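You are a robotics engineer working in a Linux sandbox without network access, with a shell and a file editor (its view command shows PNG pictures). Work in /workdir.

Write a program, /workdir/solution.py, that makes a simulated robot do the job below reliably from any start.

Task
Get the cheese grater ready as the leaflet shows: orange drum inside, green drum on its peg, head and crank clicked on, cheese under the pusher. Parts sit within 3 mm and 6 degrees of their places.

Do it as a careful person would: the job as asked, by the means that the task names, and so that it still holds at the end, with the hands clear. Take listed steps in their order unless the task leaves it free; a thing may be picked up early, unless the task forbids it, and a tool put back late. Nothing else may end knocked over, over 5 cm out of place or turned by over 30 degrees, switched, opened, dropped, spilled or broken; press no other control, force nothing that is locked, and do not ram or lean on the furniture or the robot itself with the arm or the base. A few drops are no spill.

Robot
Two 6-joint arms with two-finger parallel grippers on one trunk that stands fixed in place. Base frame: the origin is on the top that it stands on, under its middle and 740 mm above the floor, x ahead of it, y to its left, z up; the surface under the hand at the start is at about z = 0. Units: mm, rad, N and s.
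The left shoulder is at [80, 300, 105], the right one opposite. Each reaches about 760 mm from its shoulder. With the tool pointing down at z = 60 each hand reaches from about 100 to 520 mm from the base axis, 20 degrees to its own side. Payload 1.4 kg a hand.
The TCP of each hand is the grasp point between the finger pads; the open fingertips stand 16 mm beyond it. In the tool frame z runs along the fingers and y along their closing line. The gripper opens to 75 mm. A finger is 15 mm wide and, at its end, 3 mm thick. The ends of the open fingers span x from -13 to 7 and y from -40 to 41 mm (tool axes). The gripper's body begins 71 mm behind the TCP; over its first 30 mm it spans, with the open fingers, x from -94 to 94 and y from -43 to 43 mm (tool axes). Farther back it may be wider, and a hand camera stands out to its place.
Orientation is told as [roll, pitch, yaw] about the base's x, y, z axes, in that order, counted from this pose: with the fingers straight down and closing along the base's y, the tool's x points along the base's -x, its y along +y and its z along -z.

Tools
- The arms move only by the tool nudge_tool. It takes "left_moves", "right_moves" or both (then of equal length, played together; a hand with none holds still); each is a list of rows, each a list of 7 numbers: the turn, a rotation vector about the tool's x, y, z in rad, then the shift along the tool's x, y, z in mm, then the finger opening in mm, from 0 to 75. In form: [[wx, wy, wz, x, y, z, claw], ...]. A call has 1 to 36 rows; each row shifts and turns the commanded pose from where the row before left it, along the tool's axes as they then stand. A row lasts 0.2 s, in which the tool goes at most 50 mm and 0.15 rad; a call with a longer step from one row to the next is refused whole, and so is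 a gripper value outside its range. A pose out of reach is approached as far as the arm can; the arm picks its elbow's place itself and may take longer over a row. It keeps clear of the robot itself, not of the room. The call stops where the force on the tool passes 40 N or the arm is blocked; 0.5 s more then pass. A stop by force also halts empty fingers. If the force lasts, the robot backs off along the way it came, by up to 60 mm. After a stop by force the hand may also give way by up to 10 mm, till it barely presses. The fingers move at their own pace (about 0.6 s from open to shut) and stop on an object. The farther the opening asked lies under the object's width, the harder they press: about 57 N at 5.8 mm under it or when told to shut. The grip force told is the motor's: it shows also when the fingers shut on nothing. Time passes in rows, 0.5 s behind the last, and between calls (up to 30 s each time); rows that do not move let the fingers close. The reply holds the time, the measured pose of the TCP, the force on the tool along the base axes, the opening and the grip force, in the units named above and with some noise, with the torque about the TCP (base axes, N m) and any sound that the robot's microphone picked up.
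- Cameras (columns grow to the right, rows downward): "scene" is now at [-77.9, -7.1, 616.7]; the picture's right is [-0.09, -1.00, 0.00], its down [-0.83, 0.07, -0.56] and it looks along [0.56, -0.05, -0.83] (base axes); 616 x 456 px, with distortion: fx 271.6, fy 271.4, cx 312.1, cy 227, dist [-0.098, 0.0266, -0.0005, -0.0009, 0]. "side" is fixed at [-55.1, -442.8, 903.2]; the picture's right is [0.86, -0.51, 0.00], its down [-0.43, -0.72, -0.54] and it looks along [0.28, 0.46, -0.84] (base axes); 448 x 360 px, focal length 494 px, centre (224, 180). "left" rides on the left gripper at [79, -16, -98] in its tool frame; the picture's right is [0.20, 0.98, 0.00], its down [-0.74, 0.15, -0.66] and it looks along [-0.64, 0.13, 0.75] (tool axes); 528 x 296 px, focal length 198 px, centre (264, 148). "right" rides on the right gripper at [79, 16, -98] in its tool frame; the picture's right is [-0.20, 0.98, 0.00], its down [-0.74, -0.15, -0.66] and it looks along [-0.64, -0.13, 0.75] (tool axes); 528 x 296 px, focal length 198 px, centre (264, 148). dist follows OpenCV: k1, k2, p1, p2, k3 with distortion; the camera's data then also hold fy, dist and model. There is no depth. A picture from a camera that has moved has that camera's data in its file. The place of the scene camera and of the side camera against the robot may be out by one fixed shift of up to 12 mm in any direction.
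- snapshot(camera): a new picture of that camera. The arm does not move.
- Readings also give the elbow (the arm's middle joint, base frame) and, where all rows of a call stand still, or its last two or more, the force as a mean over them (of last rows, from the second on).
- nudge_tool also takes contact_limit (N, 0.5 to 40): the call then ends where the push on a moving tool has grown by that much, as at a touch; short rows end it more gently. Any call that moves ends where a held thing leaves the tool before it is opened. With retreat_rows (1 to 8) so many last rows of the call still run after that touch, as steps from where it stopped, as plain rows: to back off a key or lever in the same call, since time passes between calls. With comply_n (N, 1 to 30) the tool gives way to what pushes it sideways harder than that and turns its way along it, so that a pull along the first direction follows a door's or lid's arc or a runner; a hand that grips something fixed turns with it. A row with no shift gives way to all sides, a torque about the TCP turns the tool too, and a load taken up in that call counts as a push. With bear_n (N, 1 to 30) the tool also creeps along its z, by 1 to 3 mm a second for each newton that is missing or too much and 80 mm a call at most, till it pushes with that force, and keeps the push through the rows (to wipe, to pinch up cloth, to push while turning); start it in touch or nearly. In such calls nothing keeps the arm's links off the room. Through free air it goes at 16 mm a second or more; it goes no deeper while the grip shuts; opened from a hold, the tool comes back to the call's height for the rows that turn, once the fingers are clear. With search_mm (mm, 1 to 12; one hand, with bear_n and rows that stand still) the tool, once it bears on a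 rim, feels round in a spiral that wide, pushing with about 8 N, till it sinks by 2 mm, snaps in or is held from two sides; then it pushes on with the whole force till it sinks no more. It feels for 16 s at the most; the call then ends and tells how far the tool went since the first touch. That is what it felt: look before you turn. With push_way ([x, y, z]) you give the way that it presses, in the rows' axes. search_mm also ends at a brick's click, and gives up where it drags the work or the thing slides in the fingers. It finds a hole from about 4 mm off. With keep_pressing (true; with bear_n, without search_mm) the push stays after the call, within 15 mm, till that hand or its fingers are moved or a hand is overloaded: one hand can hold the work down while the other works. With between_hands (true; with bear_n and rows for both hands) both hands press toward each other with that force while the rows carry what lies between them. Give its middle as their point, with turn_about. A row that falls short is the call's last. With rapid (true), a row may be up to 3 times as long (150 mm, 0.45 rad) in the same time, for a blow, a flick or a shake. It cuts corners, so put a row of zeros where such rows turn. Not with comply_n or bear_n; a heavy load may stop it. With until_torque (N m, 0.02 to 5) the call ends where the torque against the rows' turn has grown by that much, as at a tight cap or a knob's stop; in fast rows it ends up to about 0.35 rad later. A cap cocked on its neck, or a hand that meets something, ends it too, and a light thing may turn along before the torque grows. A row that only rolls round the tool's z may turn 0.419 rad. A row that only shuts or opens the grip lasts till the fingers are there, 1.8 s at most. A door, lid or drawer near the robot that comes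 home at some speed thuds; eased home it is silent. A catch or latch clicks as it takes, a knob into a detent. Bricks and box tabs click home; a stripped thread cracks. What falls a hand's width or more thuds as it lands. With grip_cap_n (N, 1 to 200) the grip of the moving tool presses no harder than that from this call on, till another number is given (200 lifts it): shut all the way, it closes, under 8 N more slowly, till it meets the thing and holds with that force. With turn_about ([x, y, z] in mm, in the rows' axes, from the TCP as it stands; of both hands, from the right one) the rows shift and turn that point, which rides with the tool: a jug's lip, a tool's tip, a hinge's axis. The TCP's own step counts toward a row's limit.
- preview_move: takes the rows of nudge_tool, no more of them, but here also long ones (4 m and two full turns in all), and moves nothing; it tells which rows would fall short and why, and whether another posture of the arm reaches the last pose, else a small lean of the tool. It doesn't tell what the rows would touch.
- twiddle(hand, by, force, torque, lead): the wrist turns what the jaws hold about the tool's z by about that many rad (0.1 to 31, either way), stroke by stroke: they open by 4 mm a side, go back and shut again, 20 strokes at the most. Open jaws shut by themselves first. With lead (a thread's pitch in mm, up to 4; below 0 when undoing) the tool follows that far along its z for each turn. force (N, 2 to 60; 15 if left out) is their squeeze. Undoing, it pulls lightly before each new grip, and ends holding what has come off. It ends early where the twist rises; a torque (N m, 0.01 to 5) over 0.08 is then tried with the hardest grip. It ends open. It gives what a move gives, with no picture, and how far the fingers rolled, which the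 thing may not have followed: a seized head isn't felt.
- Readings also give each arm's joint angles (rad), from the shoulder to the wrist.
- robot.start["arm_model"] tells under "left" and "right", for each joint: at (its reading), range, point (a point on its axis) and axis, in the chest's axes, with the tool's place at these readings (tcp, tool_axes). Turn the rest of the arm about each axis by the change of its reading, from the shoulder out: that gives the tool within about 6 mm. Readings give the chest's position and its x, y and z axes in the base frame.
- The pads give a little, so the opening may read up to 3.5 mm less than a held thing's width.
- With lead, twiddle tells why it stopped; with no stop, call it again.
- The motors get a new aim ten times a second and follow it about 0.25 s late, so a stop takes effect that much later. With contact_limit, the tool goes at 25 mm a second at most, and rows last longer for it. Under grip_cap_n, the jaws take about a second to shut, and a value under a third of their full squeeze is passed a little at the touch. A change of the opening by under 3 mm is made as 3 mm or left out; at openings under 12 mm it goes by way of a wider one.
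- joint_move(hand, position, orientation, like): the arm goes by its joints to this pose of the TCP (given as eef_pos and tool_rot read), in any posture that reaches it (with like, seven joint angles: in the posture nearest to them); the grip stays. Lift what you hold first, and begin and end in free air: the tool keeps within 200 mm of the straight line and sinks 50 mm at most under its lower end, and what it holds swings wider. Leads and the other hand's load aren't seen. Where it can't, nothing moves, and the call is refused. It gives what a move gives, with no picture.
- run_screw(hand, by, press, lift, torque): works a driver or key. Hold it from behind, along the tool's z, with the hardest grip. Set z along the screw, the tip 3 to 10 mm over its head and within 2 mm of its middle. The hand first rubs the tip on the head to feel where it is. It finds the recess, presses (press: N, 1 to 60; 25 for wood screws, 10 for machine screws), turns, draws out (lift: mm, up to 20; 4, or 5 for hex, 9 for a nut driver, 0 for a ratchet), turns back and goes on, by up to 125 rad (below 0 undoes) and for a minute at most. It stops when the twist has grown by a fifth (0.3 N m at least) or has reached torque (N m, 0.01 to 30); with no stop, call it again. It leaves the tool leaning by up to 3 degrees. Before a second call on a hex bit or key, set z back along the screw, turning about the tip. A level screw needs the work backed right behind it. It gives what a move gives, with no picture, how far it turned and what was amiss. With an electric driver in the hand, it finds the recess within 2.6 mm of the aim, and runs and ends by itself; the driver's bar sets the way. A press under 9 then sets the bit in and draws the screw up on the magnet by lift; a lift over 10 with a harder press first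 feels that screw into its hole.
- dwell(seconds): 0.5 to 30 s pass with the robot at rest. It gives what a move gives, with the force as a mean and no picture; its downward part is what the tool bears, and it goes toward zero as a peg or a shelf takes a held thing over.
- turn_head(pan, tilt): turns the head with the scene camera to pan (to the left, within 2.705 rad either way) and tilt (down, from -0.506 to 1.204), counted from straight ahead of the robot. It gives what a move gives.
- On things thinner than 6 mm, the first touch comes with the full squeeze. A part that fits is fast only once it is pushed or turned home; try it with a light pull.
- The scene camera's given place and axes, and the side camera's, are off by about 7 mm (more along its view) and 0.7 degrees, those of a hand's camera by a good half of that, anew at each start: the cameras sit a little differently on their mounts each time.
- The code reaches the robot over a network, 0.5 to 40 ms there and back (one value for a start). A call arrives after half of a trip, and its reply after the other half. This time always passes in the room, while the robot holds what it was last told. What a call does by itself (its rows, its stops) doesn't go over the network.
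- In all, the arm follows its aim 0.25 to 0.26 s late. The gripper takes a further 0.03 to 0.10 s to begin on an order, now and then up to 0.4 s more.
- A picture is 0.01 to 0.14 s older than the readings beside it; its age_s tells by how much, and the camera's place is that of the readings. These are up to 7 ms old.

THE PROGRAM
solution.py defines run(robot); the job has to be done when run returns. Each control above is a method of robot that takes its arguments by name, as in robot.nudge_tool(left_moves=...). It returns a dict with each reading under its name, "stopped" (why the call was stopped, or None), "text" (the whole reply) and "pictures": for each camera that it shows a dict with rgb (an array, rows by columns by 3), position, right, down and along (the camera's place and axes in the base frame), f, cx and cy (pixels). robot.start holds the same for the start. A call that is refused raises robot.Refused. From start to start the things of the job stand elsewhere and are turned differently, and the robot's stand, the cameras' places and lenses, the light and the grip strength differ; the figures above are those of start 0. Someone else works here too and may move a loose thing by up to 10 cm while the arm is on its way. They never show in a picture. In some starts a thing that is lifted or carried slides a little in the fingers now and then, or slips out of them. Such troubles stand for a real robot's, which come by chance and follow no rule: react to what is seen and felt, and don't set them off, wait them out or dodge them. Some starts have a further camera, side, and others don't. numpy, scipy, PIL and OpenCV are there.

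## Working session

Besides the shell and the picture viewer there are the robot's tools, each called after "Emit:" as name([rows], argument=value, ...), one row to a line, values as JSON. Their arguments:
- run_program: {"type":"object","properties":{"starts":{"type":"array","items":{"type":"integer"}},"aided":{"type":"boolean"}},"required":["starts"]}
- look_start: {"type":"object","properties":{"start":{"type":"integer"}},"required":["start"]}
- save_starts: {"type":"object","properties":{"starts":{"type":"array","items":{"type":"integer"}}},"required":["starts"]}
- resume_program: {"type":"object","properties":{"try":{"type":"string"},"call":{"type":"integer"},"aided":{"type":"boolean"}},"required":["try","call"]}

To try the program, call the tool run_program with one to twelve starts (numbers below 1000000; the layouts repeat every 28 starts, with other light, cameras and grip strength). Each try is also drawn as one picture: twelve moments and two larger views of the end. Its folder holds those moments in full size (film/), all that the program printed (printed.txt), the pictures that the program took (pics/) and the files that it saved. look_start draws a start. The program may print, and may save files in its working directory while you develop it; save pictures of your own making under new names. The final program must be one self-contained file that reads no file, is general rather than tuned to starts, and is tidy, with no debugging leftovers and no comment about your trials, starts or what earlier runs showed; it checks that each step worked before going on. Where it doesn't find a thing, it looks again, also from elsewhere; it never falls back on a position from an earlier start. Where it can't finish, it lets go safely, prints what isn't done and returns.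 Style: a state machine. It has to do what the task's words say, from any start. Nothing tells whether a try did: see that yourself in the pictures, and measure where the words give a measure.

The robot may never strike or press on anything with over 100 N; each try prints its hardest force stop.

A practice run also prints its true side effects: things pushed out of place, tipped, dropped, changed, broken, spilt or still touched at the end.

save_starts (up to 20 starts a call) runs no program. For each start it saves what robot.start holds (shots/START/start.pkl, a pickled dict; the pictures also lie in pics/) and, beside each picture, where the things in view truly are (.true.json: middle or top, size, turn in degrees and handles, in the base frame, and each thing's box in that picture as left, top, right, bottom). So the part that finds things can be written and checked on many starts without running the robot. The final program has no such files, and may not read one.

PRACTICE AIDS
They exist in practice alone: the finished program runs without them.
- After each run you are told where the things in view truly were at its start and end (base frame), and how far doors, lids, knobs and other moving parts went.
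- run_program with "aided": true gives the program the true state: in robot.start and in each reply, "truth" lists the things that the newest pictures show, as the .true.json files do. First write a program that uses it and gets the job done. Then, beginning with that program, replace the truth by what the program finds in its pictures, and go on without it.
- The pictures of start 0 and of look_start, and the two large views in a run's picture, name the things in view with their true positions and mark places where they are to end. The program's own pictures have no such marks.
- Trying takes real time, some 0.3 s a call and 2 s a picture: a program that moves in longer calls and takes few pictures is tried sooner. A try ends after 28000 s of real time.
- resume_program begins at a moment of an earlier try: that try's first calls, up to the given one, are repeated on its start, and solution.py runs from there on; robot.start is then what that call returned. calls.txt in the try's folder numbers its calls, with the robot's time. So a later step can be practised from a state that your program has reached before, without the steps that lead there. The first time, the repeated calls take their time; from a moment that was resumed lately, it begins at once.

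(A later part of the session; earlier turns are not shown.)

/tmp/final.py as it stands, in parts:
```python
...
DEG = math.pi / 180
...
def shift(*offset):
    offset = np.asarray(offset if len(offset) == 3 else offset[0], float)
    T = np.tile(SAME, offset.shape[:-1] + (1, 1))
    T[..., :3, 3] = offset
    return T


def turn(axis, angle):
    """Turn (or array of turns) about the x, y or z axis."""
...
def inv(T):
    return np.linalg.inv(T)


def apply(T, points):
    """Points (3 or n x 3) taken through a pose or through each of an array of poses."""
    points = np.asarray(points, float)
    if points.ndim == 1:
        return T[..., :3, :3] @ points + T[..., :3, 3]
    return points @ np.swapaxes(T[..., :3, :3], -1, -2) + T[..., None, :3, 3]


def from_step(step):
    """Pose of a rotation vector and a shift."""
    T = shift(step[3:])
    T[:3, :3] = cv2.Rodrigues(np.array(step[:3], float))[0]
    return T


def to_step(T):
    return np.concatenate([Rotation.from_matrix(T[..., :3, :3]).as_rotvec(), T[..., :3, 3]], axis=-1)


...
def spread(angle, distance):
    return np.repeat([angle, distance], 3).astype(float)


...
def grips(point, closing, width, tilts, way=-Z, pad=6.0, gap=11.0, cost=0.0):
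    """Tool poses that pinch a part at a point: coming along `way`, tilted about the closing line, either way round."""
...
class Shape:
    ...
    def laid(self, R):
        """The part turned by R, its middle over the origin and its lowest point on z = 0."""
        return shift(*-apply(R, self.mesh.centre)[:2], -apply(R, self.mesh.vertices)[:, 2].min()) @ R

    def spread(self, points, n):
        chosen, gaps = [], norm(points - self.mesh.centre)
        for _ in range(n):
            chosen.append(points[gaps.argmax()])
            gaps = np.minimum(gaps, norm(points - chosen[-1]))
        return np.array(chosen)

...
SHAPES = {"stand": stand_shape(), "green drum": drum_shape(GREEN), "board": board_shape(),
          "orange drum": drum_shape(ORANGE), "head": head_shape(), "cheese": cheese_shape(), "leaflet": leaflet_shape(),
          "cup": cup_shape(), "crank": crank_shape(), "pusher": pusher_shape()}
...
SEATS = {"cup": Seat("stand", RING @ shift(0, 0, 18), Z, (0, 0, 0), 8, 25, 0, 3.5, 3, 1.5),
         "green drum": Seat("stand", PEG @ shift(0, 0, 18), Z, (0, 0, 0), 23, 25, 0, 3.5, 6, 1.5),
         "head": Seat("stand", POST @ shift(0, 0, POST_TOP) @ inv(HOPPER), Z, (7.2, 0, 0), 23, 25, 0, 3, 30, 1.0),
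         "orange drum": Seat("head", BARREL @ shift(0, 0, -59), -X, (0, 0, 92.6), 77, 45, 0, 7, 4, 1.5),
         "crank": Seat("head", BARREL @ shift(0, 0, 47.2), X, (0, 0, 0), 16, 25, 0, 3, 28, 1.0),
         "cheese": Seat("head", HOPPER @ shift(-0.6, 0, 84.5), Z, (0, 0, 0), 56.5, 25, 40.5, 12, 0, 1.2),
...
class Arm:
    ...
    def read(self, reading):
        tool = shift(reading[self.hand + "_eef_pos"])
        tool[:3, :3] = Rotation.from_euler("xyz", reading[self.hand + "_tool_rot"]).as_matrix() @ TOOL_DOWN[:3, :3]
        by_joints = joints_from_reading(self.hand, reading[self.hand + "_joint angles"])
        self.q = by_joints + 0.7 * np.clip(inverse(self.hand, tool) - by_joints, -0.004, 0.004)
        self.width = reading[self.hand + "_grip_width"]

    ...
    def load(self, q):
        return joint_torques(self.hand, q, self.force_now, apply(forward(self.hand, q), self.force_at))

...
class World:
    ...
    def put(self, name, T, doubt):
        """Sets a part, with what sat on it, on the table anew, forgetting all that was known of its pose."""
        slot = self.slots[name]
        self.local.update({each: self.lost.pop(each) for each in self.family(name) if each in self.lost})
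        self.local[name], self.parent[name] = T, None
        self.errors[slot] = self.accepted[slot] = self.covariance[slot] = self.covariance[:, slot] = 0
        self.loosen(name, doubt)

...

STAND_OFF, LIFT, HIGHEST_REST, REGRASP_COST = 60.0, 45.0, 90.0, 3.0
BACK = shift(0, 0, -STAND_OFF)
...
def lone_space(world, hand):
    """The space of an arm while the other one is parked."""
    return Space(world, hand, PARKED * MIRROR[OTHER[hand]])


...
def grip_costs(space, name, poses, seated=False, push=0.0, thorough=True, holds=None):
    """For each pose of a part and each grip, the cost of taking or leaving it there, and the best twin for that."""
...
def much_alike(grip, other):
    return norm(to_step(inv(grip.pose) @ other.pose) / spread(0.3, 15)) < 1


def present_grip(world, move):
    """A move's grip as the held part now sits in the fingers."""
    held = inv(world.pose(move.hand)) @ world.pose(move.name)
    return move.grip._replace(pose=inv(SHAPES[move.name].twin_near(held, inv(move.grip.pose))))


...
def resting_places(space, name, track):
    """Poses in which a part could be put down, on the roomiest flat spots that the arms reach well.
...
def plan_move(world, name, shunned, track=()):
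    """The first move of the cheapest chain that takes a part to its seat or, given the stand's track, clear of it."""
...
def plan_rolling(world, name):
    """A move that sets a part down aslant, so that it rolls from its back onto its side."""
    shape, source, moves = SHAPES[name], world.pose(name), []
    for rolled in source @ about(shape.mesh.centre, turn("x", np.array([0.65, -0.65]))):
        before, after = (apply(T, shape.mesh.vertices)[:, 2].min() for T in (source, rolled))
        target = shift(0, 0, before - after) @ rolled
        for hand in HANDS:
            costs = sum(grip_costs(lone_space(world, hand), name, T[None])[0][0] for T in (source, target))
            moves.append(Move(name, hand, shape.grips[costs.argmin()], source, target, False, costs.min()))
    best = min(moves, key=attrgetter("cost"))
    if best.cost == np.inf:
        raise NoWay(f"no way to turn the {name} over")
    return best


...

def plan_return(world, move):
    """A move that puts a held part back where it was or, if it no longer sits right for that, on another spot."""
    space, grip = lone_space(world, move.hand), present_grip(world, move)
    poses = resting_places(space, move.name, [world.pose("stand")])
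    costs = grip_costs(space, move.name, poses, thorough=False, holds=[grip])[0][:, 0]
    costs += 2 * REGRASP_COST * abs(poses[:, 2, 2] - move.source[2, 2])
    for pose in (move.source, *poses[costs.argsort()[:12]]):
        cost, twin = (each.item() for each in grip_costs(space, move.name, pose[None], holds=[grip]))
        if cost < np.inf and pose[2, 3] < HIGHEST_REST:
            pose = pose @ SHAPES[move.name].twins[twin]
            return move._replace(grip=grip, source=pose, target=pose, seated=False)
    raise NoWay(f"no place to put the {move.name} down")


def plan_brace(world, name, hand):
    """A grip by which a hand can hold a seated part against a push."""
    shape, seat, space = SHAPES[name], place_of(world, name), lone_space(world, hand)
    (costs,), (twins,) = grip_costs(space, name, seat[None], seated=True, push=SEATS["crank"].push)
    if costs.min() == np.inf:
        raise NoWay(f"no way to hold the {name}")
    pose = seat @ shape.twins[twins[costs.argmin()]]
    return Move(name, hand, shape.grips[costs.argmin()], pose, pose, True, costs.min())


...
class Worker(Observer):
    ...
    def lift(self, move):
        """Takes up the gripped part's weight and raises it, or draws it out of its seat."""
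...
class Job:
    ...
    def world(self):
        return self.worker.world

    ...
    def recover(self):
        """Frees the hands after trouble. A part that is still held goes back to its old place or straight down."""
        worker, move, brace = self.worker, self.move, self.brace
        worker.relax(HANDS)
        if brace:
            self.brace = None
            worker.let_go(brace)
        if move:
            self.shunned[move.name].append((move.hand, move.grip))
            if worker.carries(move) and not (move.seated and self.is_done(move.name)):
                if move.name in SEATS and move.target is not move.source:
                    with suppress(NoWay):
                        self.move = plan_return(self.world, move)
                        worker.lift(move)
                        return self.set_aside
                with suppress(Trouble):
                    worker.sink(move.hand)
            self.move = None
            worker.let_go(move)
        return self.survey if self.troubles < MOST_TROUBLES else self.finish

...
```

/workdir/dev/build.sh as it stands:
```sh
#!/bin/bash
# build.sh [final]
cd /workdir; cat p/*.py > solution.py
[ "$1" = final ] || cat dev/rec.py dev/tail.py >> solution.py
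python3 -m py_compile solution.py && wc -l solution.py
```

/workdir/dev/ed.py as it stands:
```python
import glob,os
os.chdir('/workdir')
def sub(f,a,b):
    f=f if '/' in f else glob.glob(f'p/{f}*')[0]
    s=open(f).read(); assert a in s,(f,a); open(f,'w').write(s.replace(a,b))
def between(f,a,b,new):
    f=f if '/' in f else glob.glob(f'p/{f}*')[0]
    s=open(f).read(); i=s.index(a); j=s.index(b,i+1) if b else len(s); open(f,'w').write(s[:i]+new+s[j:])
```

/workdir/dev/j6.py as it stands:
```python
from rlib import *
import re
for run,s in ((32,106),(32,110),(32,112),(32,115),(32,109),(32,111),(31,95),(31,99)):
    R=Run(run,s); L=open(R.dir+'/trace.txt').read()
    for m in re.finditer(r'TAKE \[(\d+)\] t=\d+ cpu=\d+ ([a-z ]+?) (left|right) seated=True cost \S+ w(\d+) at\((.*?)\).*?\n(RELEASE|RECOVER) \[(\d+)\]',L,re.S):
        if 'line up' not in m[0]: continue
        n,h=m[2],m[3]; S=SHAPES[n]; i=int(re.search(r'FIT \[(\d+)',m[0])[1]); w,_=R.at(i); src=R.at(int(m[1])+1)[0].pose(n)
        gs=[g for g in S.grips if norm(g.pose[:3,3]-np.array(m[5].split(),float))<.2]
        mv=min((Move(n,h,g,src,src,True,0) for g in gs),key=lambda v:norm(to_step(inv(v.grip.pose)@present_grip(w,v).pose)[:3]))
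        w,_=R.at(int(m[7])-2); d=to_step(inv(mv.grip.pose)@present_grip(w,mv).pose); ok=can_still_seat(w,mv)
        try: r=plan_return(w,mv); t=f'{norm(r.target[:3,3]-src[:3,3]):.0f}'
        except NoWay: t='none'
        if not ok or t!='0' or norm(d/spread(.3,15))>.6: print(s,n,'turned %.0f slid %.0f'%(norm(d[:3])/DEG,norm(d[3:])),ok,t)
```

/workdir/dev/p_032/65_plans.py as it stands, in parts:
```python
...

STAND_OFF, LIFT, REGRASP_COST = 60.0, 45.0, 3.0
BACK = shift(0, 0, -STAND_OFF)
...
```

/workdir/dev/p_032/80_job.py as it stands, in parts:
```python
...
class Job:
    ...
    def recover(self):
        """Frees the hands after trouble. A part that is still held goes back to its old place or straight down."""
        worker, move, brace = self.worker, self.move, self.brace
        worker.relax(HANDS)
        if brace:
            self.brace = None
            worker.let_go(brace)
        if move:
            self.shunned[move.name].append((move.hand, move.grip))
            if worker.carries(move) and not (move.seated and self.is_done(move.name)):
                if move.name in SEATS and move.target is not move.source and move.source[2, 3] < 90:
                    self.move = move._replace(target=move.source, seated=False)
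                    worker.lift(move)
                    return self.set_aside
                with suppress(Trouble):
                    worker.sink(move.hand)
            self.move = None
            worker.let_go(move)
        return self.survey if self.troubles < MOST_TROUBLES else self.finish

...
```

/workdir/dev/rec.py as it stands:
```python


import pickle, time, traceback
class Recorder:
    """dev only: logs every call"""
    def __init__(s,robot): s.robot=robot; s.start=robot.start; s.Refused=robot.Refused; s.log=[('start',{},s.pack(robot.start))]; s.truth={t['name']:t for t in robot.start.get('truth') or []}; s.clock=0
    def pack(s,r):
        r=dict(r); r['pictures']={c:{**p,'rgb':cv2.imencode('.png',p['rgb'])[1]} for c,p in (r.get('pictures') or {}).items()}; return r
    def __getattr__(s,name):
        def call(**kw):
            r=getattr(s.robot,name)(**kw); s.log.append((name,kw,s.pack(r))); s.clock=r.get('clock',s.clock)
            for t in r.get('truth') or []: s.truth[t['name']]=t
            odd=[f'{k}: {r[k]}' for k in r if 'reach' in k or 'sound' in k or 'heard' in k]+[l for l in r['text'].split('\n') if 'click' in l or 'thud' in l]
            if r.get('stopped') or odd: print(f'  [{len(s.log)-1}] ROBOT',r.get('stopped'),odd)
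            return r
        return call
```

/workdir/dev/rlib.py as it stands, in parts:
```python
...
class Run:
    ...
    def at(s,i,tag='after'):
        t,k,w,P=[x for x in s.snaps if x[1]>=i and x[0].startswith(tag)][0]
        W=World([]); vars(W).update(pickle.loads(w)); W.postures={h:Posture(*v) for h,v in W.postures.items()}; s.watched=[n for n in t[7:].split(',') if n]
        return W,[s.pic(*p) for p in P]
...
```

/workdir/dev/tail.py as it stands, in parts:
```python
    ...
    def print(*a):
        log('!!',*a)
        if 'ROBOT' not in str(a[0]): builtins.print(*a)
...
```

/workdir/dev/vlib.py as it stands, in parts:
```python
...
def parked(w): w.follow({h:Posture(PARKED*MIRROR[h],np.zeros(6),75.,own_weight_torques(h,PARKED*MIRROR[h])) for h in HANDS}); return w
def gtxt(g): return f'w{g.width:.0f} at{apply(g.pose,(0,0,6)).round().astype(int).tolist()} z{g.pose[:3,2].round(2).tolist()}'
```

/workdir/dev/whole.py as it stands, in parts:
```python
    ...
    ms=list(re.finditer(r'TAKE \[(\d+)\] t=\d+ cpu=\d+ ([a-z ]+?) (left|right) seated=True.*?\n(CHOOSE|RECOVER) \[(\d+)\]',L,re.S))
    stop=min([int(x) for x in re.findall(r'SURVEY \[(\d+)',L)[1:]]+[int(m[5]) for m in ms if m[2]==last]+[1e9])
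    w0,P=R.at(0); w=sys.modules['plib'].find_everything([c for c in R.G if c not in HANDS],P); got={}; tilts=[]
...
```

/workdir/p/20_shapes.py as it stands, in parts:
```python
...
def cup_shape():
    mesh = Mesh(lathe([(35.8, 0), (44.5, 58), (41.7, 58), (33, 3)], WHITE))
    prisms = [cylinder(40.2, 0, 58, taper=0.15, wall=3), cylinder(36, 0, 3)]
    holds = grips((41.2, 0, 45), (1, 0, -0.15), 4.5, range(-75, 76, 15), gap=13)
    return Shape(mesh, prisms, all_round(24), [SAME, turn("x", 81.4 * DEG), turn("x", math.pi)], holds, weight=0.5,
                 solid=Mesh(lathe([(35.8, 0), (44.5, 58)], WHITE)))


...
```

```bash
cd /workdir/dev; python3 - <<'E'
from ed import *
sub('20','''        return shift(*-apply(R, self.mesh.centre)[:2], -apply(R, self.mesh.vertices)[:, 2].min()) @ R
''','''        return shift(*-apply(R, self.mesh.centre)[:2], -self.bottom(R)) @ R

    def bottom(self, T):
        return apply(T, self.mesh.vertices)[:, 2].min()
''')
sub('65','''        before, after = (apply(T, shape.mesh.vertices)[:, 2].min() for T in (source, rolled))
        target = shift(0, 0, before - after) @ rolled
''','''        target = shift(0, 0, shape.bottom(source) - shape.bottom(rolled)) @ rolled
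''')
between('65','def plan_return(','def plan_brace(','''def plan_return(world, move):
    """A move that puts a held part back. If it has shifted in the fingers too far for that, it goes to another spot or,
    failing that, is set down aslant."""
    shape, space, grip = SHAPES[move.name], lone_space(world, move.hand), present_grip(world, move)
    spots = resting_places(space, move.name, [world.pose("stand")])
    costs = grip_costs(space, move.name, spots, thorough=False, holds=[grip])[0][:, 0]
    costs += 2 * REGRASP_COST * abs(spots[:, 2, 2] - move.source[2, 2])
    aslant = [move.source @ from_step(to_step(move.grip.pose @ inv(grip.pose)) * share) for share in (0.3, 0.6, 1)]
    aslant = [shift(0, 0, max(0, shape.bottom(move.source) - shape.bottom(T))) @ T for T in aslant]
    for pose in (move.source, *spots[costs.argsort()[:12]], *aslant):
        cost, twin = (each.item() for each in grip_costs(space, move.name, pose[None], holds=[grip]))
        if cost < np.inf:
            pose = pose @ shape.twins[twin]
            break
    return move._replace(grip=grip, source=pose, target=pose, seated=False)


''')
sub('65','STAND_OFF, LIFT, HIGHEST_REST, REGRASP_COST = 60.0, 45.0, 90.0, 3.0','STAND_OFF, LIFT, REGRASP_COST = 60.0, 45.0, 3.0')
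sub('80','''                if move.name in SEATS and move.target is not move.source:
                    with suppress(NoWay):
                        self.move = plan_return(self.world, move)
                        worker.lift(move)
                        return self.set_aside
''','''                if move.name in SEATS and move.target is not move.source and move.source[2, 3] < 90:
                    self.move = plan_return(self.world, move)
                    worker.lift(move)
                    return self.set_aside
''')
E
export OMP_NUM_THREADS=1; python3 j6.py; cd ..; cat p/*.py > /tmp/final.py; awk 'length>120' /tmp/final.py;  bash dev/build.sh; cp -r p dev/p_033
```

```text
106 crank turned 43 slid 5 False 32
106 crank turned 15 slid 2 True 0
110 crank turned 16 slid 11 False 220
110 crank turned 18 slid 7 False 2
115 crank turned 11 slid 6 True 3
115 cheese turned 1 slid 2 True 25
111 cheese turned 2 slid 3 True 25
95 crank turned 10 slid 3 True 0
99 crank turned 14 slid 3 True 0
    """A plate on a hidden pad, with the head's post, the spare drum's peg and the cup's ring. It is held by the post."""
    return much_alike(grip, move.grip) or grip_costs(space, move.name, place[None], True, holds=[grip])[0].min() < np.inf
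2410 solution.py
```

```bash
cd /workdir/dev; python3 - <<'E'
from ed import *
sub('20',"""A plate on a hidden pad, with the head's post, the spare drum's peg and the cup's ring. It is held by the post.""","""A plate on a pad, with the head's post, the spare drum's peg and the cup's ring. It is carried by the post.""")
sub('65','''    return much_alike(grip, move.grip) or grip_costs(space, move.name, place[None], True, holds=[grip])[0].min() < np.inf
''','''    return (much_alike(grip, move.grip)
            or grip_costs(space, move.name, place[None], seated=True, holds=[grip])[0].item() < np.inf)
''')
E
cd ..; bash dev/build.sh; cp p/* dev/p_033/
```

```text
2411 solution.py
```

Emit:
run_program(starts=[106,110,112,117,118,119,120,121,122,123,124,125], aided=true)

```text
start 106: the program ran to its end; ended at 685 s after 413 calls; force stops 0; side effects: none; picture: runs/033_start106/film.png
truly, at the start (base frame, mm): grater stand middle [203.0, 30.0, 64.0], turned -79.0 degrees; catch cup middle [399.0, 265.0, 41.0], turned -89.0 degrees; coarse drum middle [165.0, 512.0, 28.0], turned 10.0 degrees; fine drum middle [441.0, -92.0, 73.0], turned -131.0 degrees; cheddar cube middle [446.0, -264.0, 30.0], turned -106.0 degrees; food pusher middle [192.0, 263.0, 44.0], turned 120.0 degrees; grater head middle [464.0, 401.0, 83.0], turned 79.0 degrees; grater crank middle [327.0, -131.0, 35.0], turned -7.0 degrees; short beech board middle [334.0, 73.0, 6.0], turned -89.0 degrees; cheese grater leaflet middle [612.0, 92.0, 133.0], turned -90.0 degrees; pan grip middle [180.0, -330.0, -137.0], turned -90.0 degrees; long beech board middle [305.0, 75.0, -154.0], turned -90.0 degrees; green napkin middle [424.0, -660.0, 17.0], its own corners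 [[508.0, -719.0, 3.0], [439.0, -671.0, 1.0], [324.0, -587.0, 1.0], [425.0, -709.0, 40.0]], 19% lying open; red napkin middle [179.0, -669.0, 19.0], its own corners [[229.0, -734.0, 1.0], [243.0, -616.0, 2.0], [156.0, -545.0, 1.0], [120.0, -793.0, 1.0]], 32% lying open
truly, at the end (base frame, mm): grater stand middle [320.0, 20.0, 66.0], turned -103.0 degrees; catch cup middle [297.0, 74.0, 59.0], turned -141.0 degrees; coarse drum middle [278.0, -6.0, 156.0], turned 170.0 degrees; fine drum middle [363.0, -27.0, 91.0], turned -115.0 degrees; cheddar cube middle [277.0, -12.0, 200.0], turned -12.0 degrees; food pusher middle [278.0, -13.0, 250.0], turned 78.0 degrees; grater head middle [278.0, -5.0, 168.0], turned -102.0 degrees; grater crank middle [264.0, -73.0, 123.0], turned 63.0 degrees; short beech board middle [334.0, 73.0, 6.0], turned -89.0 degrees; pan grip middle [180.0, -330.0, -137.0], turned -90.0 degrees; red napkin middle [179.0, -669.0, 19.0], its own corners [[229.0, -734.0, 1.0], [243.0, -616.0, 2.0], [156.0, -545.0, 1.0], [120.0, -793.0, 1.0]], 32% lying open
The grater is ready.
calls 414 clock 685 cpu 119

start 110: the program ran to its end; ended at 981 s after 570 calls; force stops 0; side effects: none; picture: runs/033_start110/film.png
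truly, at the start (base frame, mm): grater stand middle [283.0, -119.0, 66.0], turned -8.0 degrees; catch cup middle [404.0, 67.0, 41.0], turned -92.0 degrees; coarse drum middle [206.0, 212.0, 73.0], turned 86.0 degrees; fine drum middle [366.0, -280.0, 73.0], turned -10.0 degrees; cheddar cube middle [250.0, -417.0, 30.0], turned 134.0 degrees; food pusher middle [535.0, 232.0, 21.0], turned -56.0 degrees; grater head middle [352.0, 384.0, 43.0], turned 37.0 degrees; grater crank middle [198.0, -256.0, 35.0], turned -173.0 degrees; short beech board middle [326.0, -120.0, 6.0], turned -92.0 degrees; cheese grater leaflet middle [615.0, -120.0, 133.0], turned -91.0 degrees; long beech board middle [305.0, -125.0, -154.0], turned -90.0 degrees
truly, at the end (base frame, mm): grater stand middle [321.0, 5.0, 66.0], turned -104.0 degrees; catch cup middle [298.0, 59.0, 59.0], turned -121.0 degrees; coarse drum middle [279.0, -20.0, 155.0], turned -15.0 degrees; fine drum middle [364.0, -42.0, 91.0], turned 35.0 degrees; cheddar cube middle [278.0, -26.0, 200.0], turned -15.0 degrees; food pusher middle [277.0, -25.0, 250.0], turned -105.0 degrees; grater head middle [280.0, -19.0, 168.0], turned -105.0 degrees; grater crank middle [263.0, -87.0, 124.0], turned -16.0 degrees; short beech board middle [326.0, -120.0, 6.0], turned -92.0 degrees
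take: stopped in row 8 (left hand): the held thing left the tool; the commanded pose is now the measured one
The grater is ready.
calls 571 clock 981 cpu 166

start 112: the program ran to its end; ended at 738 s after 459 calls; force stops 0; side effects: none; picture: runs/033_start112/film.png
truly, at the start (base frame, mm): grater stand middle [312.0, -101.0, 66.0], turned -89.0 degrees; catch cup middle [372.0, 94.0, 41.0], turned -171.0 degrees; coarse drum middle [111.0, 163.0, 28.0], turned -92.0 degrees; fine drum middle [411.0, -242.0, 73.0], turned -91.0 degrees; cheddar cube middle [153.0, -139.0, 18.0], turned -12.0 degrees; food pusher middle [365.0, 246.0, 44.0], turned 110.0 degrees; grater head middle [270.0, 95.0, 83.0], turned -89.0 degrees; grater crank middle [204.0, -303.0, 35.0], turned -27.0 degrees; short beech board middle [332.0, -101.0, 6.0], turned -89.0 degrees; cheese grater leaflet middle [613.0, -153.0, 133.0], turned -88.0 degrees
truly, at the end (base frame, mm): grater stand middle [311.0, -77.0, 66.0], turned -103.0 degrees; catch cup middle [287.0, -23.0, 59.0], turned 165.0 degrees; coarse drum middle [269.0, -102.0, 155.0], turned 169.0 degrees; fine drum middle [355.0, -124.0, 91.0], turned -76.0 degrees; cheddar cube middle [265.0, -111.0, 200.0], turned -169.0 degrees; food pusher middle [266.0, -110.0, 250.0], turned 78.0 degrees; grater head middle [269.0, -102.0, 168.0], turned -102.0 degrees; grater crank middle [254.0, -169.0, 123.0], turned 65.0 degrees; short beech board middle [332.0, -101.0, 6.0], turned -89.0 degrees
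The grater is ready.
calls 460 clock 738 cpu 117

start 117: the program ran to its end; ended at 845 s after 495 calls; force stops 0; side effects: none; picture: runs/033_start117/film.png
truly, at the start (base frame, mm): grater stand middle [206.0, -83.0, 64.0], turned 0.0 degrees; catch cup middle [383.0, 127.0, 41.0], turned -89.0 degrees; coarse drum middle [199.0, 221.0, 73.0], turned -74.0 degrees; fine drum middle [351.0, -219.0, 73.0], turned 89.0 degrees; cheddar cube middle [254.0, -398.0, 30.0], turned 25.0 degrees; food pusher middle [343.0, 272.0, 44.0], turned 32.0 degrees; grater head middle [277.0, 80.0, 83.0], turned -86.0 degrees; grater crank middle [192.0, -257.0, 35.0], turned -9.0 degrees; short beech board middle [317.0, -64.0, 6.0], turned -89.0 degrees; cheese grater leaflet middle [602.0, -88.0, 133.0], turned -87.0 degrees
truly, at the end (base frame, mm): grater stand middle [296.0, -26.0, 66.0], turned -103.0 degrees; catch cup middle [273.0, 28.0, 59.0], turned -97.0 degrees; coarse drum middle [255.0, -52.0, 155.0], turned 168.0 degrees; fine drum middle [340.0, -71.0, 91.0], turned 119.0 degrees; cheddar cube middle [253.0, -56.0, 200.0], turned 168.0 degrees; food pusher middle [255.0, -58.0, 250.0], turned 77.0 degrees; grater head middle [255.0, -51.0, 168.0], turned -103.0 degrees; grater crank middle [240.0, -119.0, 124.0], turned -18.0 degrees; short beech board middle [317.0, -64.0, 6.0], turned -89.0 degrees
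take: the pusher is not where it was
The grater is ready.
calls 496 clock 845 cpu 152

start 118: the program ran to its end; ended at 920 s after 511 calls; force stops 0; side effects: none; picture: runs/033_start118/film.png
truly, at the start (base frame, mm): grater stand middle [206.0, -90.0, 64.0], turned 96.0 degrees; catch cup middle [410.0, -7.0, 41.0], turned -157.0 degrees; coarse drum middle [107.0, 161.0, 27.0], turned -104.0 degrees; fine drum middle [360.0, -187.0, 73.0], turned -90.0 degrees; cheddar cube middle [340.0, -359.0, 30.0], turned -12.0 degrees; food pusher middle [438.0, 323.0, 44.0], turned 123.0 degrees; grater head middle [288.0, 119.0, 83.0], turned 150.0 degrees; grater crank middle [269.0, -330.0, 35.0], turned -61.0 degrees; cheese grater leaflet middle [606.0, -120.0, 133.0], turned -88.0 degrees; short beech board middle [335.0, -25.0, 6.0], turned -90.0 degrees
truly, at the end (base frame, mm): grater stand middle [319.0, 6.0, 66.0], turned -103.0 degrees; catch cup middle [296.0, 61.0, 59.0], turned -128.0 degrees; coarse drum middle [277.0, -20.0, 155.0], turned 167.0 degrees; fine drum middle [363.0, -40.0, 91.0], turned -75.0 degrees; cheddar cube middle [275.0, -24.0, 200.0], turned -13.0 degrees; food pusher middle [277.0, -26.0, 250.0], turned 77.0 degrees; grater head middle [277.0, -18.0, 168.0], turned -103.0 degrees; grater crank middle [262.0, -87.0, 124.0], turned -9.0 degrees; short beech board middle [335.0, -25.0, 6.0], turned -90.0 degrees
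take: the cup is not where it was
take: stopped in row 7 (left hand): the held thing left the tool; the commanded pose is now the measured one
The grater is ready.
calls 512 clock 920 cpu 153

start 119: the program ran to its end; ended at 847 s after 494 calls; force stops 0; side effects: none; picture: runs/033_start119/film.png
truly, at the start (base frame, mm): grater stand middle [152.0, -135.0, 63.0], turned 3.0 degrees; catch cup middle [372.0, -53.0, 41.0], turned -13.0 degrees; coarse drum middle [158.0, 209.0, 73.0], turned 91.0 degrees; fine drum middle [355.0, -192.0, 73.0], turned 54.0 degrees; cheddar cube middle [250.0, -264.0, 30.0], turned 33.0 degrees; food pusher middle [246.0, 46.0, 44.0], turned 3.0 degrees; grater head middle [152.0, 113.0, 83.0], turned 73.0 degrees; grater crank middle [160.0, -384.0, 35.0], turned 19.0 degrees; short beech board middle [279.0, -89.0, 6.0], turned -88.0 degrees; cheese grater leaflet middle [567.0, -84.0, 133.0], turned -89.0 degrees
truly, at the end (base frame, mm): grater stand middle [282.0, -28.0, 66.0], turned -103.0 degrees; catch cup middle [260.0, 27.0, 59.0], turned -13.0 degrees; coarse drum middle [241.0, -51.0, 155.0], turned -9.0 degrees; fine drum middle [327.0, -73.0, 91.0], turned 81.0 degrees; cheddar cube middle [239.0, -58.0, 200.0], turned 165.0 degrees; food pusher middle [240.0, -59.0, 250.0], turned -104.0 degrees; grater head middle [241.0, -52.0, 168.0], turned -104.0 degrees; grater crank middle [225.0, -118.0, 124.0], turned 2.0 degrees; short beech board middle [279.0, -89.0, 6.0], turned -88.0 degrees
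The grater is ready.
calls 495 clock 847 cpu 131

start 120: the program ran to its end; ended at 868 s after 496 calls; force stops 0; side effects: none; picture: runs/033_start120/film.png
truly, at the start (base frame, mm): grater stand middle [223.0, -158.0, 66.0], turned 91.0 degrees; catch cup middle [353.0, 28.0, 41.0], turned -92.0 degrees; coarse drum middle [270.0, 176.0, 73.0], turned 160.0 degrees; fine drum middle [334.0, -338.0, 73.0], turned -102.0 degrees; cheddar cube middle [289.0, -538.0, 25.0], turned -140.0 degrees; food pusher middle [244.0, 67.0, 44.0], turned -79.0 degrees; grater head middle [537.0, 148.0, 43.0], turned 116.0 degrees; grater crank middle [228.0, -343.0, 35.0], turned -65.0 degrees; cheese grater leaflet middle [547.0, -178.0, 133.0], turned -91.0 degrees; short beech board middle [277.0, -159.0, 6.0], turned -92.0 degrees
truly, at the end (base frame, mm): grater stand middle [282.0, -27.0, 66.0], turned -103.0 degrees; catch cup middle [259.0, 28.0, 59.0], turned -94.0 degrees; coarse drum middle [240.0, -53.0, 155.0], turned -14.0 degrees; fine drum middle [327.0, -72.0, 91.0], turned -58.0 degrees; cheddar cube middle [238.0, -59.0, 200.0], turned -14.0 degrees; food pusher middle [239.0, -58.0, 250.0], turned -103.0 degrees; grater head middle [240.0, -52.0, 168.0], turned -104.0 degrees; grater crank middle [224.0, -120.0, 124.0], turned -8.0 degrees; short beech board middle [277.0, -159.0, 6.0], turned -92.0 degrees; cheese grater leaflet middle [547.0, -178.0, 133.0], turned -91.0 degrees
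The grater is ready.
calls 497 clock 868 cpu 152

start 121: the program ran to its end; ended at 774 s after 468 calls; force stops 0; side effects: none; picture: runs/033_start121/film.png
truly, at the start (base frame, mm): grater stand middle [204.0, -89.0, 64.0], turned -4.0 degrees; catch cup middle [401.0, 147.0, 41.0], turned -90.0 degrees; coarse drum middle [324.0, 402.0, 28.0], turned 171.0 degrees; fine drum middle [373.0, -205.0, 73.0], turned -26.0 degrees; cheddar cube middle [413.0, -322.0, 30.0], turned 63.0 degrees; food pusher middle [145.0, 270.0, 21.0], turned -153.0 degrees; grater head middle [271.0, 154.0, 83.0], turned -90.0 degrees; grater crank middle [257.0, -363.0, 35.0], turned -118.0 degrees; short beech board middle [331.0, -43.0, 6.0], turned -90.0 degrees; cheese grater leaflet middle [589.0, 21.0, 133.0], turned -92.0 degrees
truly, at the end (base frame, mm): grater stand middle [314.0, -32.0, 66.0], turned -104.0 degrees; catch cup middle [291.0, 22.0, 59.0], turned -152.0 degrees; coarse drum middle [272.0, -58.0, 155.0], turned -12.0 degrees; fine drum middle [358.0, -79.0, 91.0], turned -11.0 degrees; cheddar cube middle [270.0, -59.0, 200.0], turned 168.0 degrees; food pusher middle [270.0, -65.0, 250.0], turned 77.0 degrees; grater head middle [272.0, -57.0, 168.0], turned -102.0 degrees; grater crank middle [256.0, -125.0, 123.0], turned 149.0 degrees; short beech board middle [331.0, -43.0, 6.0], turned -90.0 degrees
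take: the crank is not where it was
The grater is ready.
calls 469 clock 774 cpu 129

start 122: the program ran to its end; ended at 830 s after 495 calls; force stops 0; side effects: none; picture: runs/033_start122/film.png
truly, at the start (base frame, mm): grater stand middle [230.0, -100.0, 66.0], turned -121.0 degrees; catch cup middle [379.0, 119.0, 41.0], turned -88.0 degrees; coarse drum middle [221.0, 212.0, 73.0], turned -171.0 degrees; fine drum middle [423.0, -249.0, 73.0], turned 41.0 degrees; cheddar cube middle [462.0, -346.0, 30.0], turned 171.0 degrees; food pusher middle [436.0, 241.0, 44.0], turned -64.0 degrees; grater head middle [181.0, 117.0, 83.0], turned 92.0 degrees; grater crank middle [183.0, -302.0, 35.0], turned 11.0 degrees; short beech board middle [315.0, -74.0, 6.0], turned -88.0 degrees; cheese grater leaflet middle [598.0, -55.0, 133.0], turned -91.0 degrees
truly, at the end (base frame, mm): grater stand middle [313.0, -50.0, 66.0], turned -103.0 degrees; catch cup middle [289.0, 4.0, 59.0], turned -114.0 degrees; coarse drum middle [271.0, -76.0, 155.0], turned 166.0 degrees; fine drum middle [358.0, -96.0, 91.0], turned 71.0 degrees; cheddar cube middle [270.0, -79.0, 200.0], turned -46.0 degrees; food pusher middle [269.0, -82.0, 250.0], turned -104.0 degrees; grater head middle [272.0, -75.0, 168.0], turned -104.0 degrees; grater crank middle [254.0, -143.0, 124.0], turned 160.0 degrees; short beech board middle [316.0, -74.0, 6.0], turned -88.0 degrees
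take: stopped in row 7 (right hand): the held thing left the tool; the commanded pose is now the measured one
The grater is ready.
calls 496 clock 830 cpu 143

start 123: the program ran to its end; ended at 808 s after 474 calls; force stops 0; side effects: none; picture: runs/033_start123/film.png
truly, at the start (base frame, mm): grater stand middle [310.0, -123.0, 66.0], turned 89.0 degrees; catch cup middle [405.0, 65.0, 41.0], turned -90.0 degrees; coarse drum middle [240.0, 204.0, 73.0], turned 173.0 degrees; fine drum middle [354.0, -281.0, 73.0], turned -146.0 degrees; cheddar cube middle [315.0, -369.0, 30.0], turned 116.0 degrees; food pusher middle [392.0, 208.0, 44.0], turned 170.0 degrees; grater head middle [253.0, 51.0, 83.0], turned -123.0 degrees; grater crank middle [310.0, -473.0, 35.0], turned 30.0 degrees; short beech board middle [335.0, -125.0, 6.0], turned -90.0 degrees; cheese grater leaflet middle [611.0, -77.0, 133.0], turned -88.0 degrees
truly, at the end (base frame, mm): grater stand middle [325.0, -23.0, 66.0], turned -103.0 degrees; catch cup middle [302.0, 32.0, 59.0], turned -96.0 degrees; fine drum middle [369.0, -69.0, 91.0], turned -116.0 degrees; cheddar cube middle [281.0, -54.0, 200.0], turned 168.0 degrees; food pusher middle [280.0, -55.0, 250.0], turned 78.0 degrees; grater head middle [283.0, -47.0, 168.0], turned -102.0 degrees; grater crank middle [269.0, -115.0, 124.0], turned 159.0 degrees; short beech board middle [335.0, -125.0, 6.0], turned -90.0 degrees
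The grater is ready.
calls 475 clock 808 cpu 133

start 124: the program ran to its end; ended at 1000 s after 563 calls; force stops 0; side effects: none; picture: runs/033_start124/film.png
truly, at the start (base frame, mm): grater stand middle [191.0, -60.0, 63.0], turned 173.0 degrees; catch cup middle [418.0, 66.0, 41.0], turned -24.0 degrees; coarse drum middle [222.0, 372.0, 73.0], turned 162.0 degrees; fine drum middle [442.0, -139.0, 73.0], turned -10.0 degrees; cheddar cube middle [406.0, -269.0, 30.0], turned -151.0 degrees; food pusher middle [410.0, 485.0, 21.0], turned 163.0 degrees; grater head middle [302.0, 115.0, 83.0], turned 5.0 degrees; grater crank middle [243.0, -220.0, 35.0], turned -178.0 degrees; short beech board middle [335.0, 75.0, 6.0], turned -90.0 degrees; cheese grater leaflet middle [595.0, 34.0, 133.0], turned -89.0 degrees; green napkin middle [424.0, -660.0, 17.0], its own corners [[508.0, -719.0, 3.0], [439.0, -671.0, 1.0], [324.0, -587.0, 1.0], [425.0, -709.0, 40.0]], 19% lying open
truly, at the end (base frame, mm): grater stand middle [316.0, -28.0, 66.0], turned -103.0 degrees; catch cup middle [294.0, 26.0, 59.0], turned -49.0 degrees; coarse drum middle [275.0, -53.0, 155.0], turned -13.0 degrees; fine drum middle [360.0, -75.0, 91.0], turned 5.0 degrees; cheddar cube middle [275.0, -60.0, 200.0], turned -103.0 degrees; food pusher middle [276.0, -60.0, 250.0], turned 77.0 degrees; grater head middle [275.0, -53.0, 168.0], turned -103.0 degrees; grater crank middle [260.0, -121.0, 124.0], turned -20.0 degrees; short beech board middle [335.0, 75.0, 6.0], turned -90.0 degrees
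take: stopped in row 7 (right hand): the held thing left the tool; the commanded pose is now the measured one
take: stopped in row 7 (right hand): the held thing left the tool; the commanded pose is now the measured one
The grater is ready.
calls 564 clock 1000 cpu 169

start 125: the program ran to its end; ended at 950 s after 419 calls; force stops 0; side effects: none; picture: runs/033_start125/film.png
truly, at the start (base frame, mm): grater stand middle [296.0, -148.0, 66.0], turned -89.0 degrees; catch cup middle [354.0, 61.0, 41.0], turned 103.0 degrees; coarse drum middle [275.0, 172.0, 73.0], turned 126.0 degrees; fine drum middle [361.0, -344.0, 73.0], turned -93.0 degrees; cheddar cube middle [366.0, -467.0, 30.0], turned 99.0 degrees; food pusher middle [416.0, 279.0, 21.0], turned -3.0 degrees; grater head middle [187.0, 6.0, 83.0], turned -12.0 degrees; grater crank middle [247.0, -345.0, 35.0], turned -125.0 degrees; short beech board middle [316.0, -147.0, 6.0], turned -89.0 degrees; cheese grater leaflet middle [601.0, -185.0, 133.0], turned -85.0 degrees
truly, at the end (base frame, mm): grater stand middle [305.0, -27.0, 66.0], turned -103.0 degrees; catch cup middle [482.0, -605.0, 39.0], turned 11.0 degrees; coarse drum middle [275.0, 172.0, 73.0], turned 126.0 degrees; fine drum middle [361.0, -344.0, 73.0], turned -93.0 degrees; cheddar cube middle [314.0, -452.0, 30.0], turned 60.0 degrees; food pusher middle [416.0, 279.0, 21.0], turned -3.0 degrees; grater head middle [240.0, -572.0, 71.0], turned -180.0 degrees; grater crank middle [247.0, -345.0, 35.0], turned -125.0 degrees; short beech board middle [316.0, -147.0, 6.0], turned -89.0 degrees; cheese grater leaflet middle [601.0, -185.0, 133.0], turned -85.0 degrees
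set_aside: stopped in row 28 (right hand): the held thing left the tool; the commanded pose is now the measured one
choose: no way to grip and place the cup
choose: no way to grip and place the cup
choose: no way to grip and place the cup
choose: no way to grip and place the cup
choose: no way to grip and place the cup
choose: no way to grip and place the cup
choose: no way to grip and place the cup
choose: no way to grip and place the cup
choose: no way to grip and place the cup
choose: no way to grip and place the cup
Not done: cup, green drum, head, orange drum, crank, cheese, pusher
calls 420 clock 950 cpu 140
```

```bash
cd /workdir/dev; grep -E '^TAKE|^!!|\] cup' ../runs/033_start125/trace.txt | cut -c1-190 | head -20; cat > j7.py <<'E'
from rlib import *
import re
R=Run(33,125); i=int(re.findall(r'SURVEY \[(\d+)',open(R.dir+'/trace.txt').read())[1]); w,P=R.at(i+3)
parked(w); rng=np.random.default_rng(0); S=SHAPES['cup']; T0=w.pose('cup'); print(T0[:3,2:].T)
print(sorted({gtxt(g) for g in S.grips}))
for k in range(13):
    w.put('cup',shift(rng.uniform(200,560),rng.uniform(-650,-520) if k%2 else rng.uniform(280,400),0)@turn('z',k*30*DEG)@S.rests[1] if k else T0,spread(.01,1))
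    for n in ('cheese','pusher','head'): w.local.pop(n,0)
    out=f'{k} {w.pose("cup")[:2,3].round()} '
    for _ in range(3):
        try: m=plan_move(w,'cup',[]); out+=f'| {m.hand} {gtxt(m.grip)} {m.cost:.1f} '
        except NoWay as e: out+=str(e); break
        if m.seated: break
        w.put('cup',m.target,spread(.01,1))
    print(out)
E
OMP_NUM_THREADS=1 python3 j7.py
```

```text
TAKE [33] t=78 cpu=38 head right seated=False cost 0.6 w51 at(7.2 -0.7 121.9) z(0.1 0.3 -0.9)->(-0.0 -0.3 -0.9) (192.6 6.8 11.8)->(245.0 -570.0 0.0)
TAKE [52] t=138 cpu=42 cup right seated=False cost 0.1 w4 at(42.1 -1.6 50.7) z(0.1 0.3 -1.0)->(0.3 -0.1 -1.0) (360.7 62.1 12.5)->(425.0 -570.0 0.0)
  [54] cup 0.92/224 err(7.0 0.9 0.7) dyaw 0.0 tilt 0.2/0
  [56] cup 0.92/270 err(7.2 0.9 0.9) dyaw 0.0 tilt 0.4/0
  [59] cup 0.93/257 err(8.7 0.9 0.2) dyaw 0.0 tilt 2.7/3
!!   [60] ROBOT stopped in row 28 (right hand): the held thing left the tool; the commanded pose is now the measured one []
!! set_aside: stopped in row 28 (right hand): the held thing left the tool; the commanded pose is now the measured one
  [96] cup 0.14/222 err(-39.7 59.6 44.9) dyaw 0.0 tilt 1.9/82
TAKE [96] t=238 cpu=57 stand right seated=False cost 1.5 w51 at(40.1 -35.3 78.0) z(-0.0 0.0 -1.0)->(0.0 0.0 -1.0) (301.8 -146.9 12.0)->(310.0 -26.0 12.0)
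TAKE [118] t=274 cpu=62 cheese right seated=False cost 0.4 w36 at(-1.7 0.0 40.8) z(0.2 0.0 -1.0)->(0.2 -0.1 -1.0) (371.6 -467.3 12.5)->(320.0 -450.0 12.0)
!! choose: no way to grip and place the cup
  [170] cup 0.77/124 err(4.7 -0.2 1.1) dyaw 0.0 tilt 80.4/82
!! choose: no way to grip and place the cup
  [201] cup 0.78/126 err(4.5 -0.2 1.2) dyaw 0.0 tilt 80.3/82
!! choose: no way to grip and place the cup
  [232] cup 0.78/128 err(4.4 -0.2 1.2) dyaw 0.0 tilt 80.1/82
!! choose: no way to grip and place the cup
  [263] cup 0.79/128 err(4.3 -0.2 1.2) dyaw 0.0 tilt 80.0/82
!! choose: no way to grip and place the cup
  [294] cup 0.75/124 err(4.2 -0.2 1.2) dyaw 0.0 tilt 79.9/82
[[  -0.01    0.03    1.  ]
 [ 442.76 -546.23   54.93]]
['w4 at[41, 0, 45] z[-0.1, -0.71, -0.7]', 'w4 at[41, 0, 45] z[-0.1, 0.71, -0.7]', 'w4 at[41, 0, 45] z[-0.13, -0.5, -0.86]', 'w4 at[41, 0, 45] z[-0.13, 0.5, -0.86]', 'w4 at[41, 0, 45] z[-0.14, -0.26, -0.96]', 'w4 at[41, 0, 45] z[-0.14, 0.26, -0.96]', 'w4 at[41, 0, 45] z[-0.15, 0.0, -0.99]']
0 [ 443. -546.] | right w4 at[41, 0, 45] z[-0.14, -0.26, -0.96] 0.1 
1 [ 415. -590.] no way to grip and place the cup
2 [190. 296.] no way to grip and place the cup
3 [ 464. -531.] no way to grip and place the cup
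4 [394. 353.] no way to grip and place the cup
5 [ 381. -553.] no way to grip and place the cup
6 [494. 252.] no way to grip and place the cup
7 [ 523. -670.] | right w4 at[41, 0, 45] z[-0.13, 0.5, -0.86] 14.5 
8 [488. 287.] | left w4 at[41, 0, 45] z[-0.14, 0.26, -0.96] 15.4 
9 [ 539. -580.] | right w4 at[41, 0, 45] z[-0.13, -0.5, -0.86] 14.5 
10 [333. 345.] no way to grip and place the cup
11 [ 225. -609.] no way to grip and place the cup
12 [441. 386.] | right w4 at[41, 0, 45] z[-0.13, -0.5, -0.86] 14.7 
```

```bash
cd /workdir/dev; python3 - <<'E'
from ed import *
sub('20','''range(-75, 76, 15), gap=13)
''','''range(-75, 76, 15), gap=13)
    holds += grips((30, 0, 29), Z, 58, (-15, 0, 15), -X, cost=1)
''')
E
sed -i 's/^print(sorted.*//; s/R.at(i+3)/R.at(i+60)/' j7.py; OMP_NUM_THREADS=1 python3 j7.py | cut -c1-230; cat fake2.py
```

```text
[[   0.13   -0.98    0.16]
 [ 483.07 -576.65   35.06]]
0 [ 483. -577.] | right w58 at[30, 0, 29] z[-1.0, 0.0, 0.0] 19.6 | right w4 at[41, 0, 45] z[-0.13, -0.5, -0.86] 14.6 
1 [ 415. -590.] | right w58 at[30, 0, 29] z[-1.0, 0.0, 0.0] 19.7 | right w4 at[41, 0, 45] z[-0.13, -0.5, -0.86] 14.6 
2 [190. 296.] | left w58 at[30, 0, 29] z[-0.97, -0.26, 0.0] 20.4 | right w4 at[41, 0, 45] z[-0.13, -0.5, -0.86] 14.6 
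3 [ 464. -531.] | right w58 at[30, 0, 29] z[-1.0, 0.0, 0.0] 19.7 | left w4 at[41, 0, 45] z[-0.13, 0.5, -0.86] 14.5 
4 [394. 353.] | left w58 at[30, 0, 29] z[-1.0, 0.0, 0.0] 19.7 | left w4 at[41, 0, 45] z[-0.13, 0.5, -0.86] 14.5 
5 [ 381. -553.] | right w58 at[30, 0, 29] z[-1.0, 0.0, 0.0] 19.6 | left w4 at[41, 0, 45] z[-0.13, 0.5, -0.86] 14.5 
6 [494. 252.] | left w58 at[30, 0, 29] z[-1.0, 0.0, 0.0] 19.5 | left w4 at[41, 0, 45] z[-0.13, 0.5, -0.86] 14.5 
7 [ 523. -670.] | right w4 at[41, 0, 45] z[-0.13, 0.5, -0.86] 14.6 
8 [488. 287.] | left w4 at[41, 0, 45] z[-0.14, 0.26, -0.96] 15.8 
9 [ 539. -580.] | right w4 at[41, 0, 45] z[-0.15, 0.0, -0.99] 14.5 
10 [333. 345.] | left w58 at[30, 0, 29] z[-1.0, 0.0, 0.0] 22.0 | right w4 at[41, 0, 45] z[-0.13, -0.5, -0.86] 14.6 
11 [ 225. -609.] | right w58 at[30, 0, 29] z[-1.0, 0.0, 0.0] 19.6 | right w4 at[41, 0, 45] z[-0.13, -0.5, -0.86] 14.6 
12 [441. 386.] | right w4 at[41, 0, 45] z[-0.13, -0.5, -0.86] 14.8 
"""planner test on shuffled layouts with a mover: fake2.py from to"""
import fake
from fake import *
base=fake.world_of
def settle(w,n,T):
    """put on table or board, leaning if on the edge; None if it collides"""
    sh=SHAPES[n]; B=w.pose('board'); c=apply(T,sh.mesh.centre); T=shift(*c[:2],0)@sh.laid(shift(-T[:3,3])@T)
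    P=np.vstack([sh.mesh.vertices,sh.mesh.surface_samples(300)[0]])
    e=lambda p:Prism.beyond(*(abs(apply(inv(B),np.atleast_2d(p)))-SHAPES['board'].mesh.half).T[:2])
    Q=apply(T,P)
    if e(c)[0]<-4: T=shift(0,0,12)@T
    elif (e(Q[Q[:,2]<12])<0).any():
        if n not in('cheese','crank','pusher'): return
        g=unit([e(c+X)[0]-e(c)[0],e(c+Y)[0]-e(c)[0],0])
        for a in range(0,30):
            T2=about(c,from_step([*(cross(Z,g)*a*DEG),0,0,0]))@T; Q=apply(T2,P); T2=shift(0,0,-Q[:,2].min())@T2; Q=apply(T2,P)
            if not (e(Q[Q[:,2]<11.5])<0).any(): break
        else: return
        T=T2
    Q=apply(T,P)
    for o in w.local:
        if o not in(n,'board') and SHAPES[o].distance(w.pose(o),Q).min()<10: return
    if (Q[:,:2]>w.walls-15).any() or Q[:,0].min()<50 or ARM_FOOT.distance(BASE['left'],np.c_[Q[:,0],abs(Q[:,1]),Q[:,2]]).min()<-4 or norm(Q[:,:2]).min()<70 or Q[:,1].min()<-590: return
    return T
def world_of(seed,fixed):
    rng=np.random.default_rng(seed); w=base(seed%28,fixed)
    for n in SEATS: w.local.pop(n)
    D=shift(*rng.uniform(-1,1,2)*(15,40),0)
    for n in w.local: w.local[n]=D@w.local[n]
    w.walls+=D[:2,3]; w.local['stand']=about(w.local['stand'][:3,3],turn('z',rng.uniform(0,7)))@w.local['stand']
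    for n in sorted(SEATS,key=lambda n:-SHAPES[n].mesh.radius):
        T=None
        while T is None:
            o=base(int(rng.integers(28)),fixed); T=w.pose('board')@inv(SHAPES['board'].twin_near(o.pose('board'),w.pose('board')))@o.pose(n)
            sh=SHAPES[n]; r=max([*sh.rests,*( [sh.rests[k]@t for k in range(len(sh.rests)) for t in sh.twins])],key=lambda r:r[2,:3]@T[2,:3])
            c=apply(T,sh.mesh.centre)
            T=settle(w,n,shift(*(c[:2]+rng.uniform(-40,40,2)),0)@turn('z',rng.uniform(0,7))@r)
        w.put(n,T,spread(0,0))
    return w
def one2(seed):
    fake.world_of=lambda s,f: world_of(seed,f); rng=np.random.default_rng(seed+1); victim=[list(SEATS)[rng.integers(7)]]
    def choose(j):
        nx=ch(j)
        if j.move and j.move.name in victim:
            n=victim.pop(); w=j.world
            for _ in range(50):
                T=settle(w,n,shift(apply(turn('z',rng.uniform(0,7)),X*rng.uniform(45,100)))@w.pose(n))
                if T is not None and abs(T[2,3]-w.pose(n)[2,3])<1: w.put(n,T,spread(0,0)); print('*',end=''); return ch(j)
        return nx
    Job.choose=choose; t=fake.one(seed%28); os.rename(f'/tmp/fw{seed%28}.pkl',f'/tmp/fw{seed}.pkl')
    return f'{seed}: '+t
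ch=Job.choose
if __name__=='__main__':
    a=[int(a) for a in sys.argv[1:]]
    for t in Pool(int(os.environ.get('J',2))).imap(one2,range(*a) if len(a)==2 else a): print(t,end='',flush=True)
```

```bash
cd /workdir; cat dev/rec.py dev/build.sh; sed -n '58,70p' runs/033_start125/calls.txt | cut -c1-110; sed -n '518,525p' runs/032_start110/calls.txt | cut -c1-110; python3 - <<'E'
import pickle
log,_=pickle.load(open('/workdir/runs/033_start125/log.pkl','rb'))
for i in (66,67): print(log[i][0],list(log[i][2]['pictures']))
E
```

```text
import pickle, time, traceback
class Recorder:
    """dev only: logs every call"""
    def __init__(s,robot): s.robot=robot; s.start=robot.start; s.Refused=robot.Refused; s.log=[('start',{},s.pack(robot.start))]; s.truth={t['name']:t for t in robot.start.get('truth') or []}; s.clock=0
    def pack(s,r):
        r=dict(r); r['pictures']={c:{**p,'rgb':cv2.imencode('.png',p['rgb'])[1]} for c,p in (r.get('pictures') or {}).items()}; return r
    def __getattr__(s,name):
        def call(**kw):
            r=getattr(s.robot,name)(**kw); s.log.append((name,kw,s.pack(r))); s.clock=r.get('clock',s.clock)
            for t in r.get('truth') or []: s.truth[t['name']]=t
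            odd=[f'{k}: {r[k]}' for k in r if 'reach' in k or 'sound' in k or 'heard' in k]+[l for l in r['text'].split('\n') if 'click' in l or 'thud' in l]
            if r.get('stopped') or odd: print(f'  [{len(s.log)-1}] ROBOT',r.get('stopped'),odd)
            return r
        return call
#!/bin/bash
# build.sh [final]
cd /workdir; cat p/*.py > solution.py
[ "$1" = final ] || cat dev/rec.py dev/tail.py >> solution.py
python3 -m py_compile solution.py && wc -l solution.py
58 152.4 s nudge_tool
59 152.4 s snapshot
60 159.8 s nudge_tool
61 160.7 s nudge_tool
62 161.6 s nudge_tool
63 162.9 s nudge_tool
64 164.2 s nudge_tool
65 166.2 s nudge_tool
66 172.8 s nudge_tool
67 179.5 s nudge_tool
68 179.5 s snapshot
69 185.9 s nudge_tool
70 185.9 s snapshot
518 969.0 s nudge_tool
519 970.3 s nudge_tool
520 971.6 s nudge_tool
521 973.5 s nudge_tool
522 976.7 s nudge_tool
523 979.3 s nudge_tool
524 985.9 s nudge_tool
525 985.9 s snapshot
nudge_tool []
nudge_tool []
```

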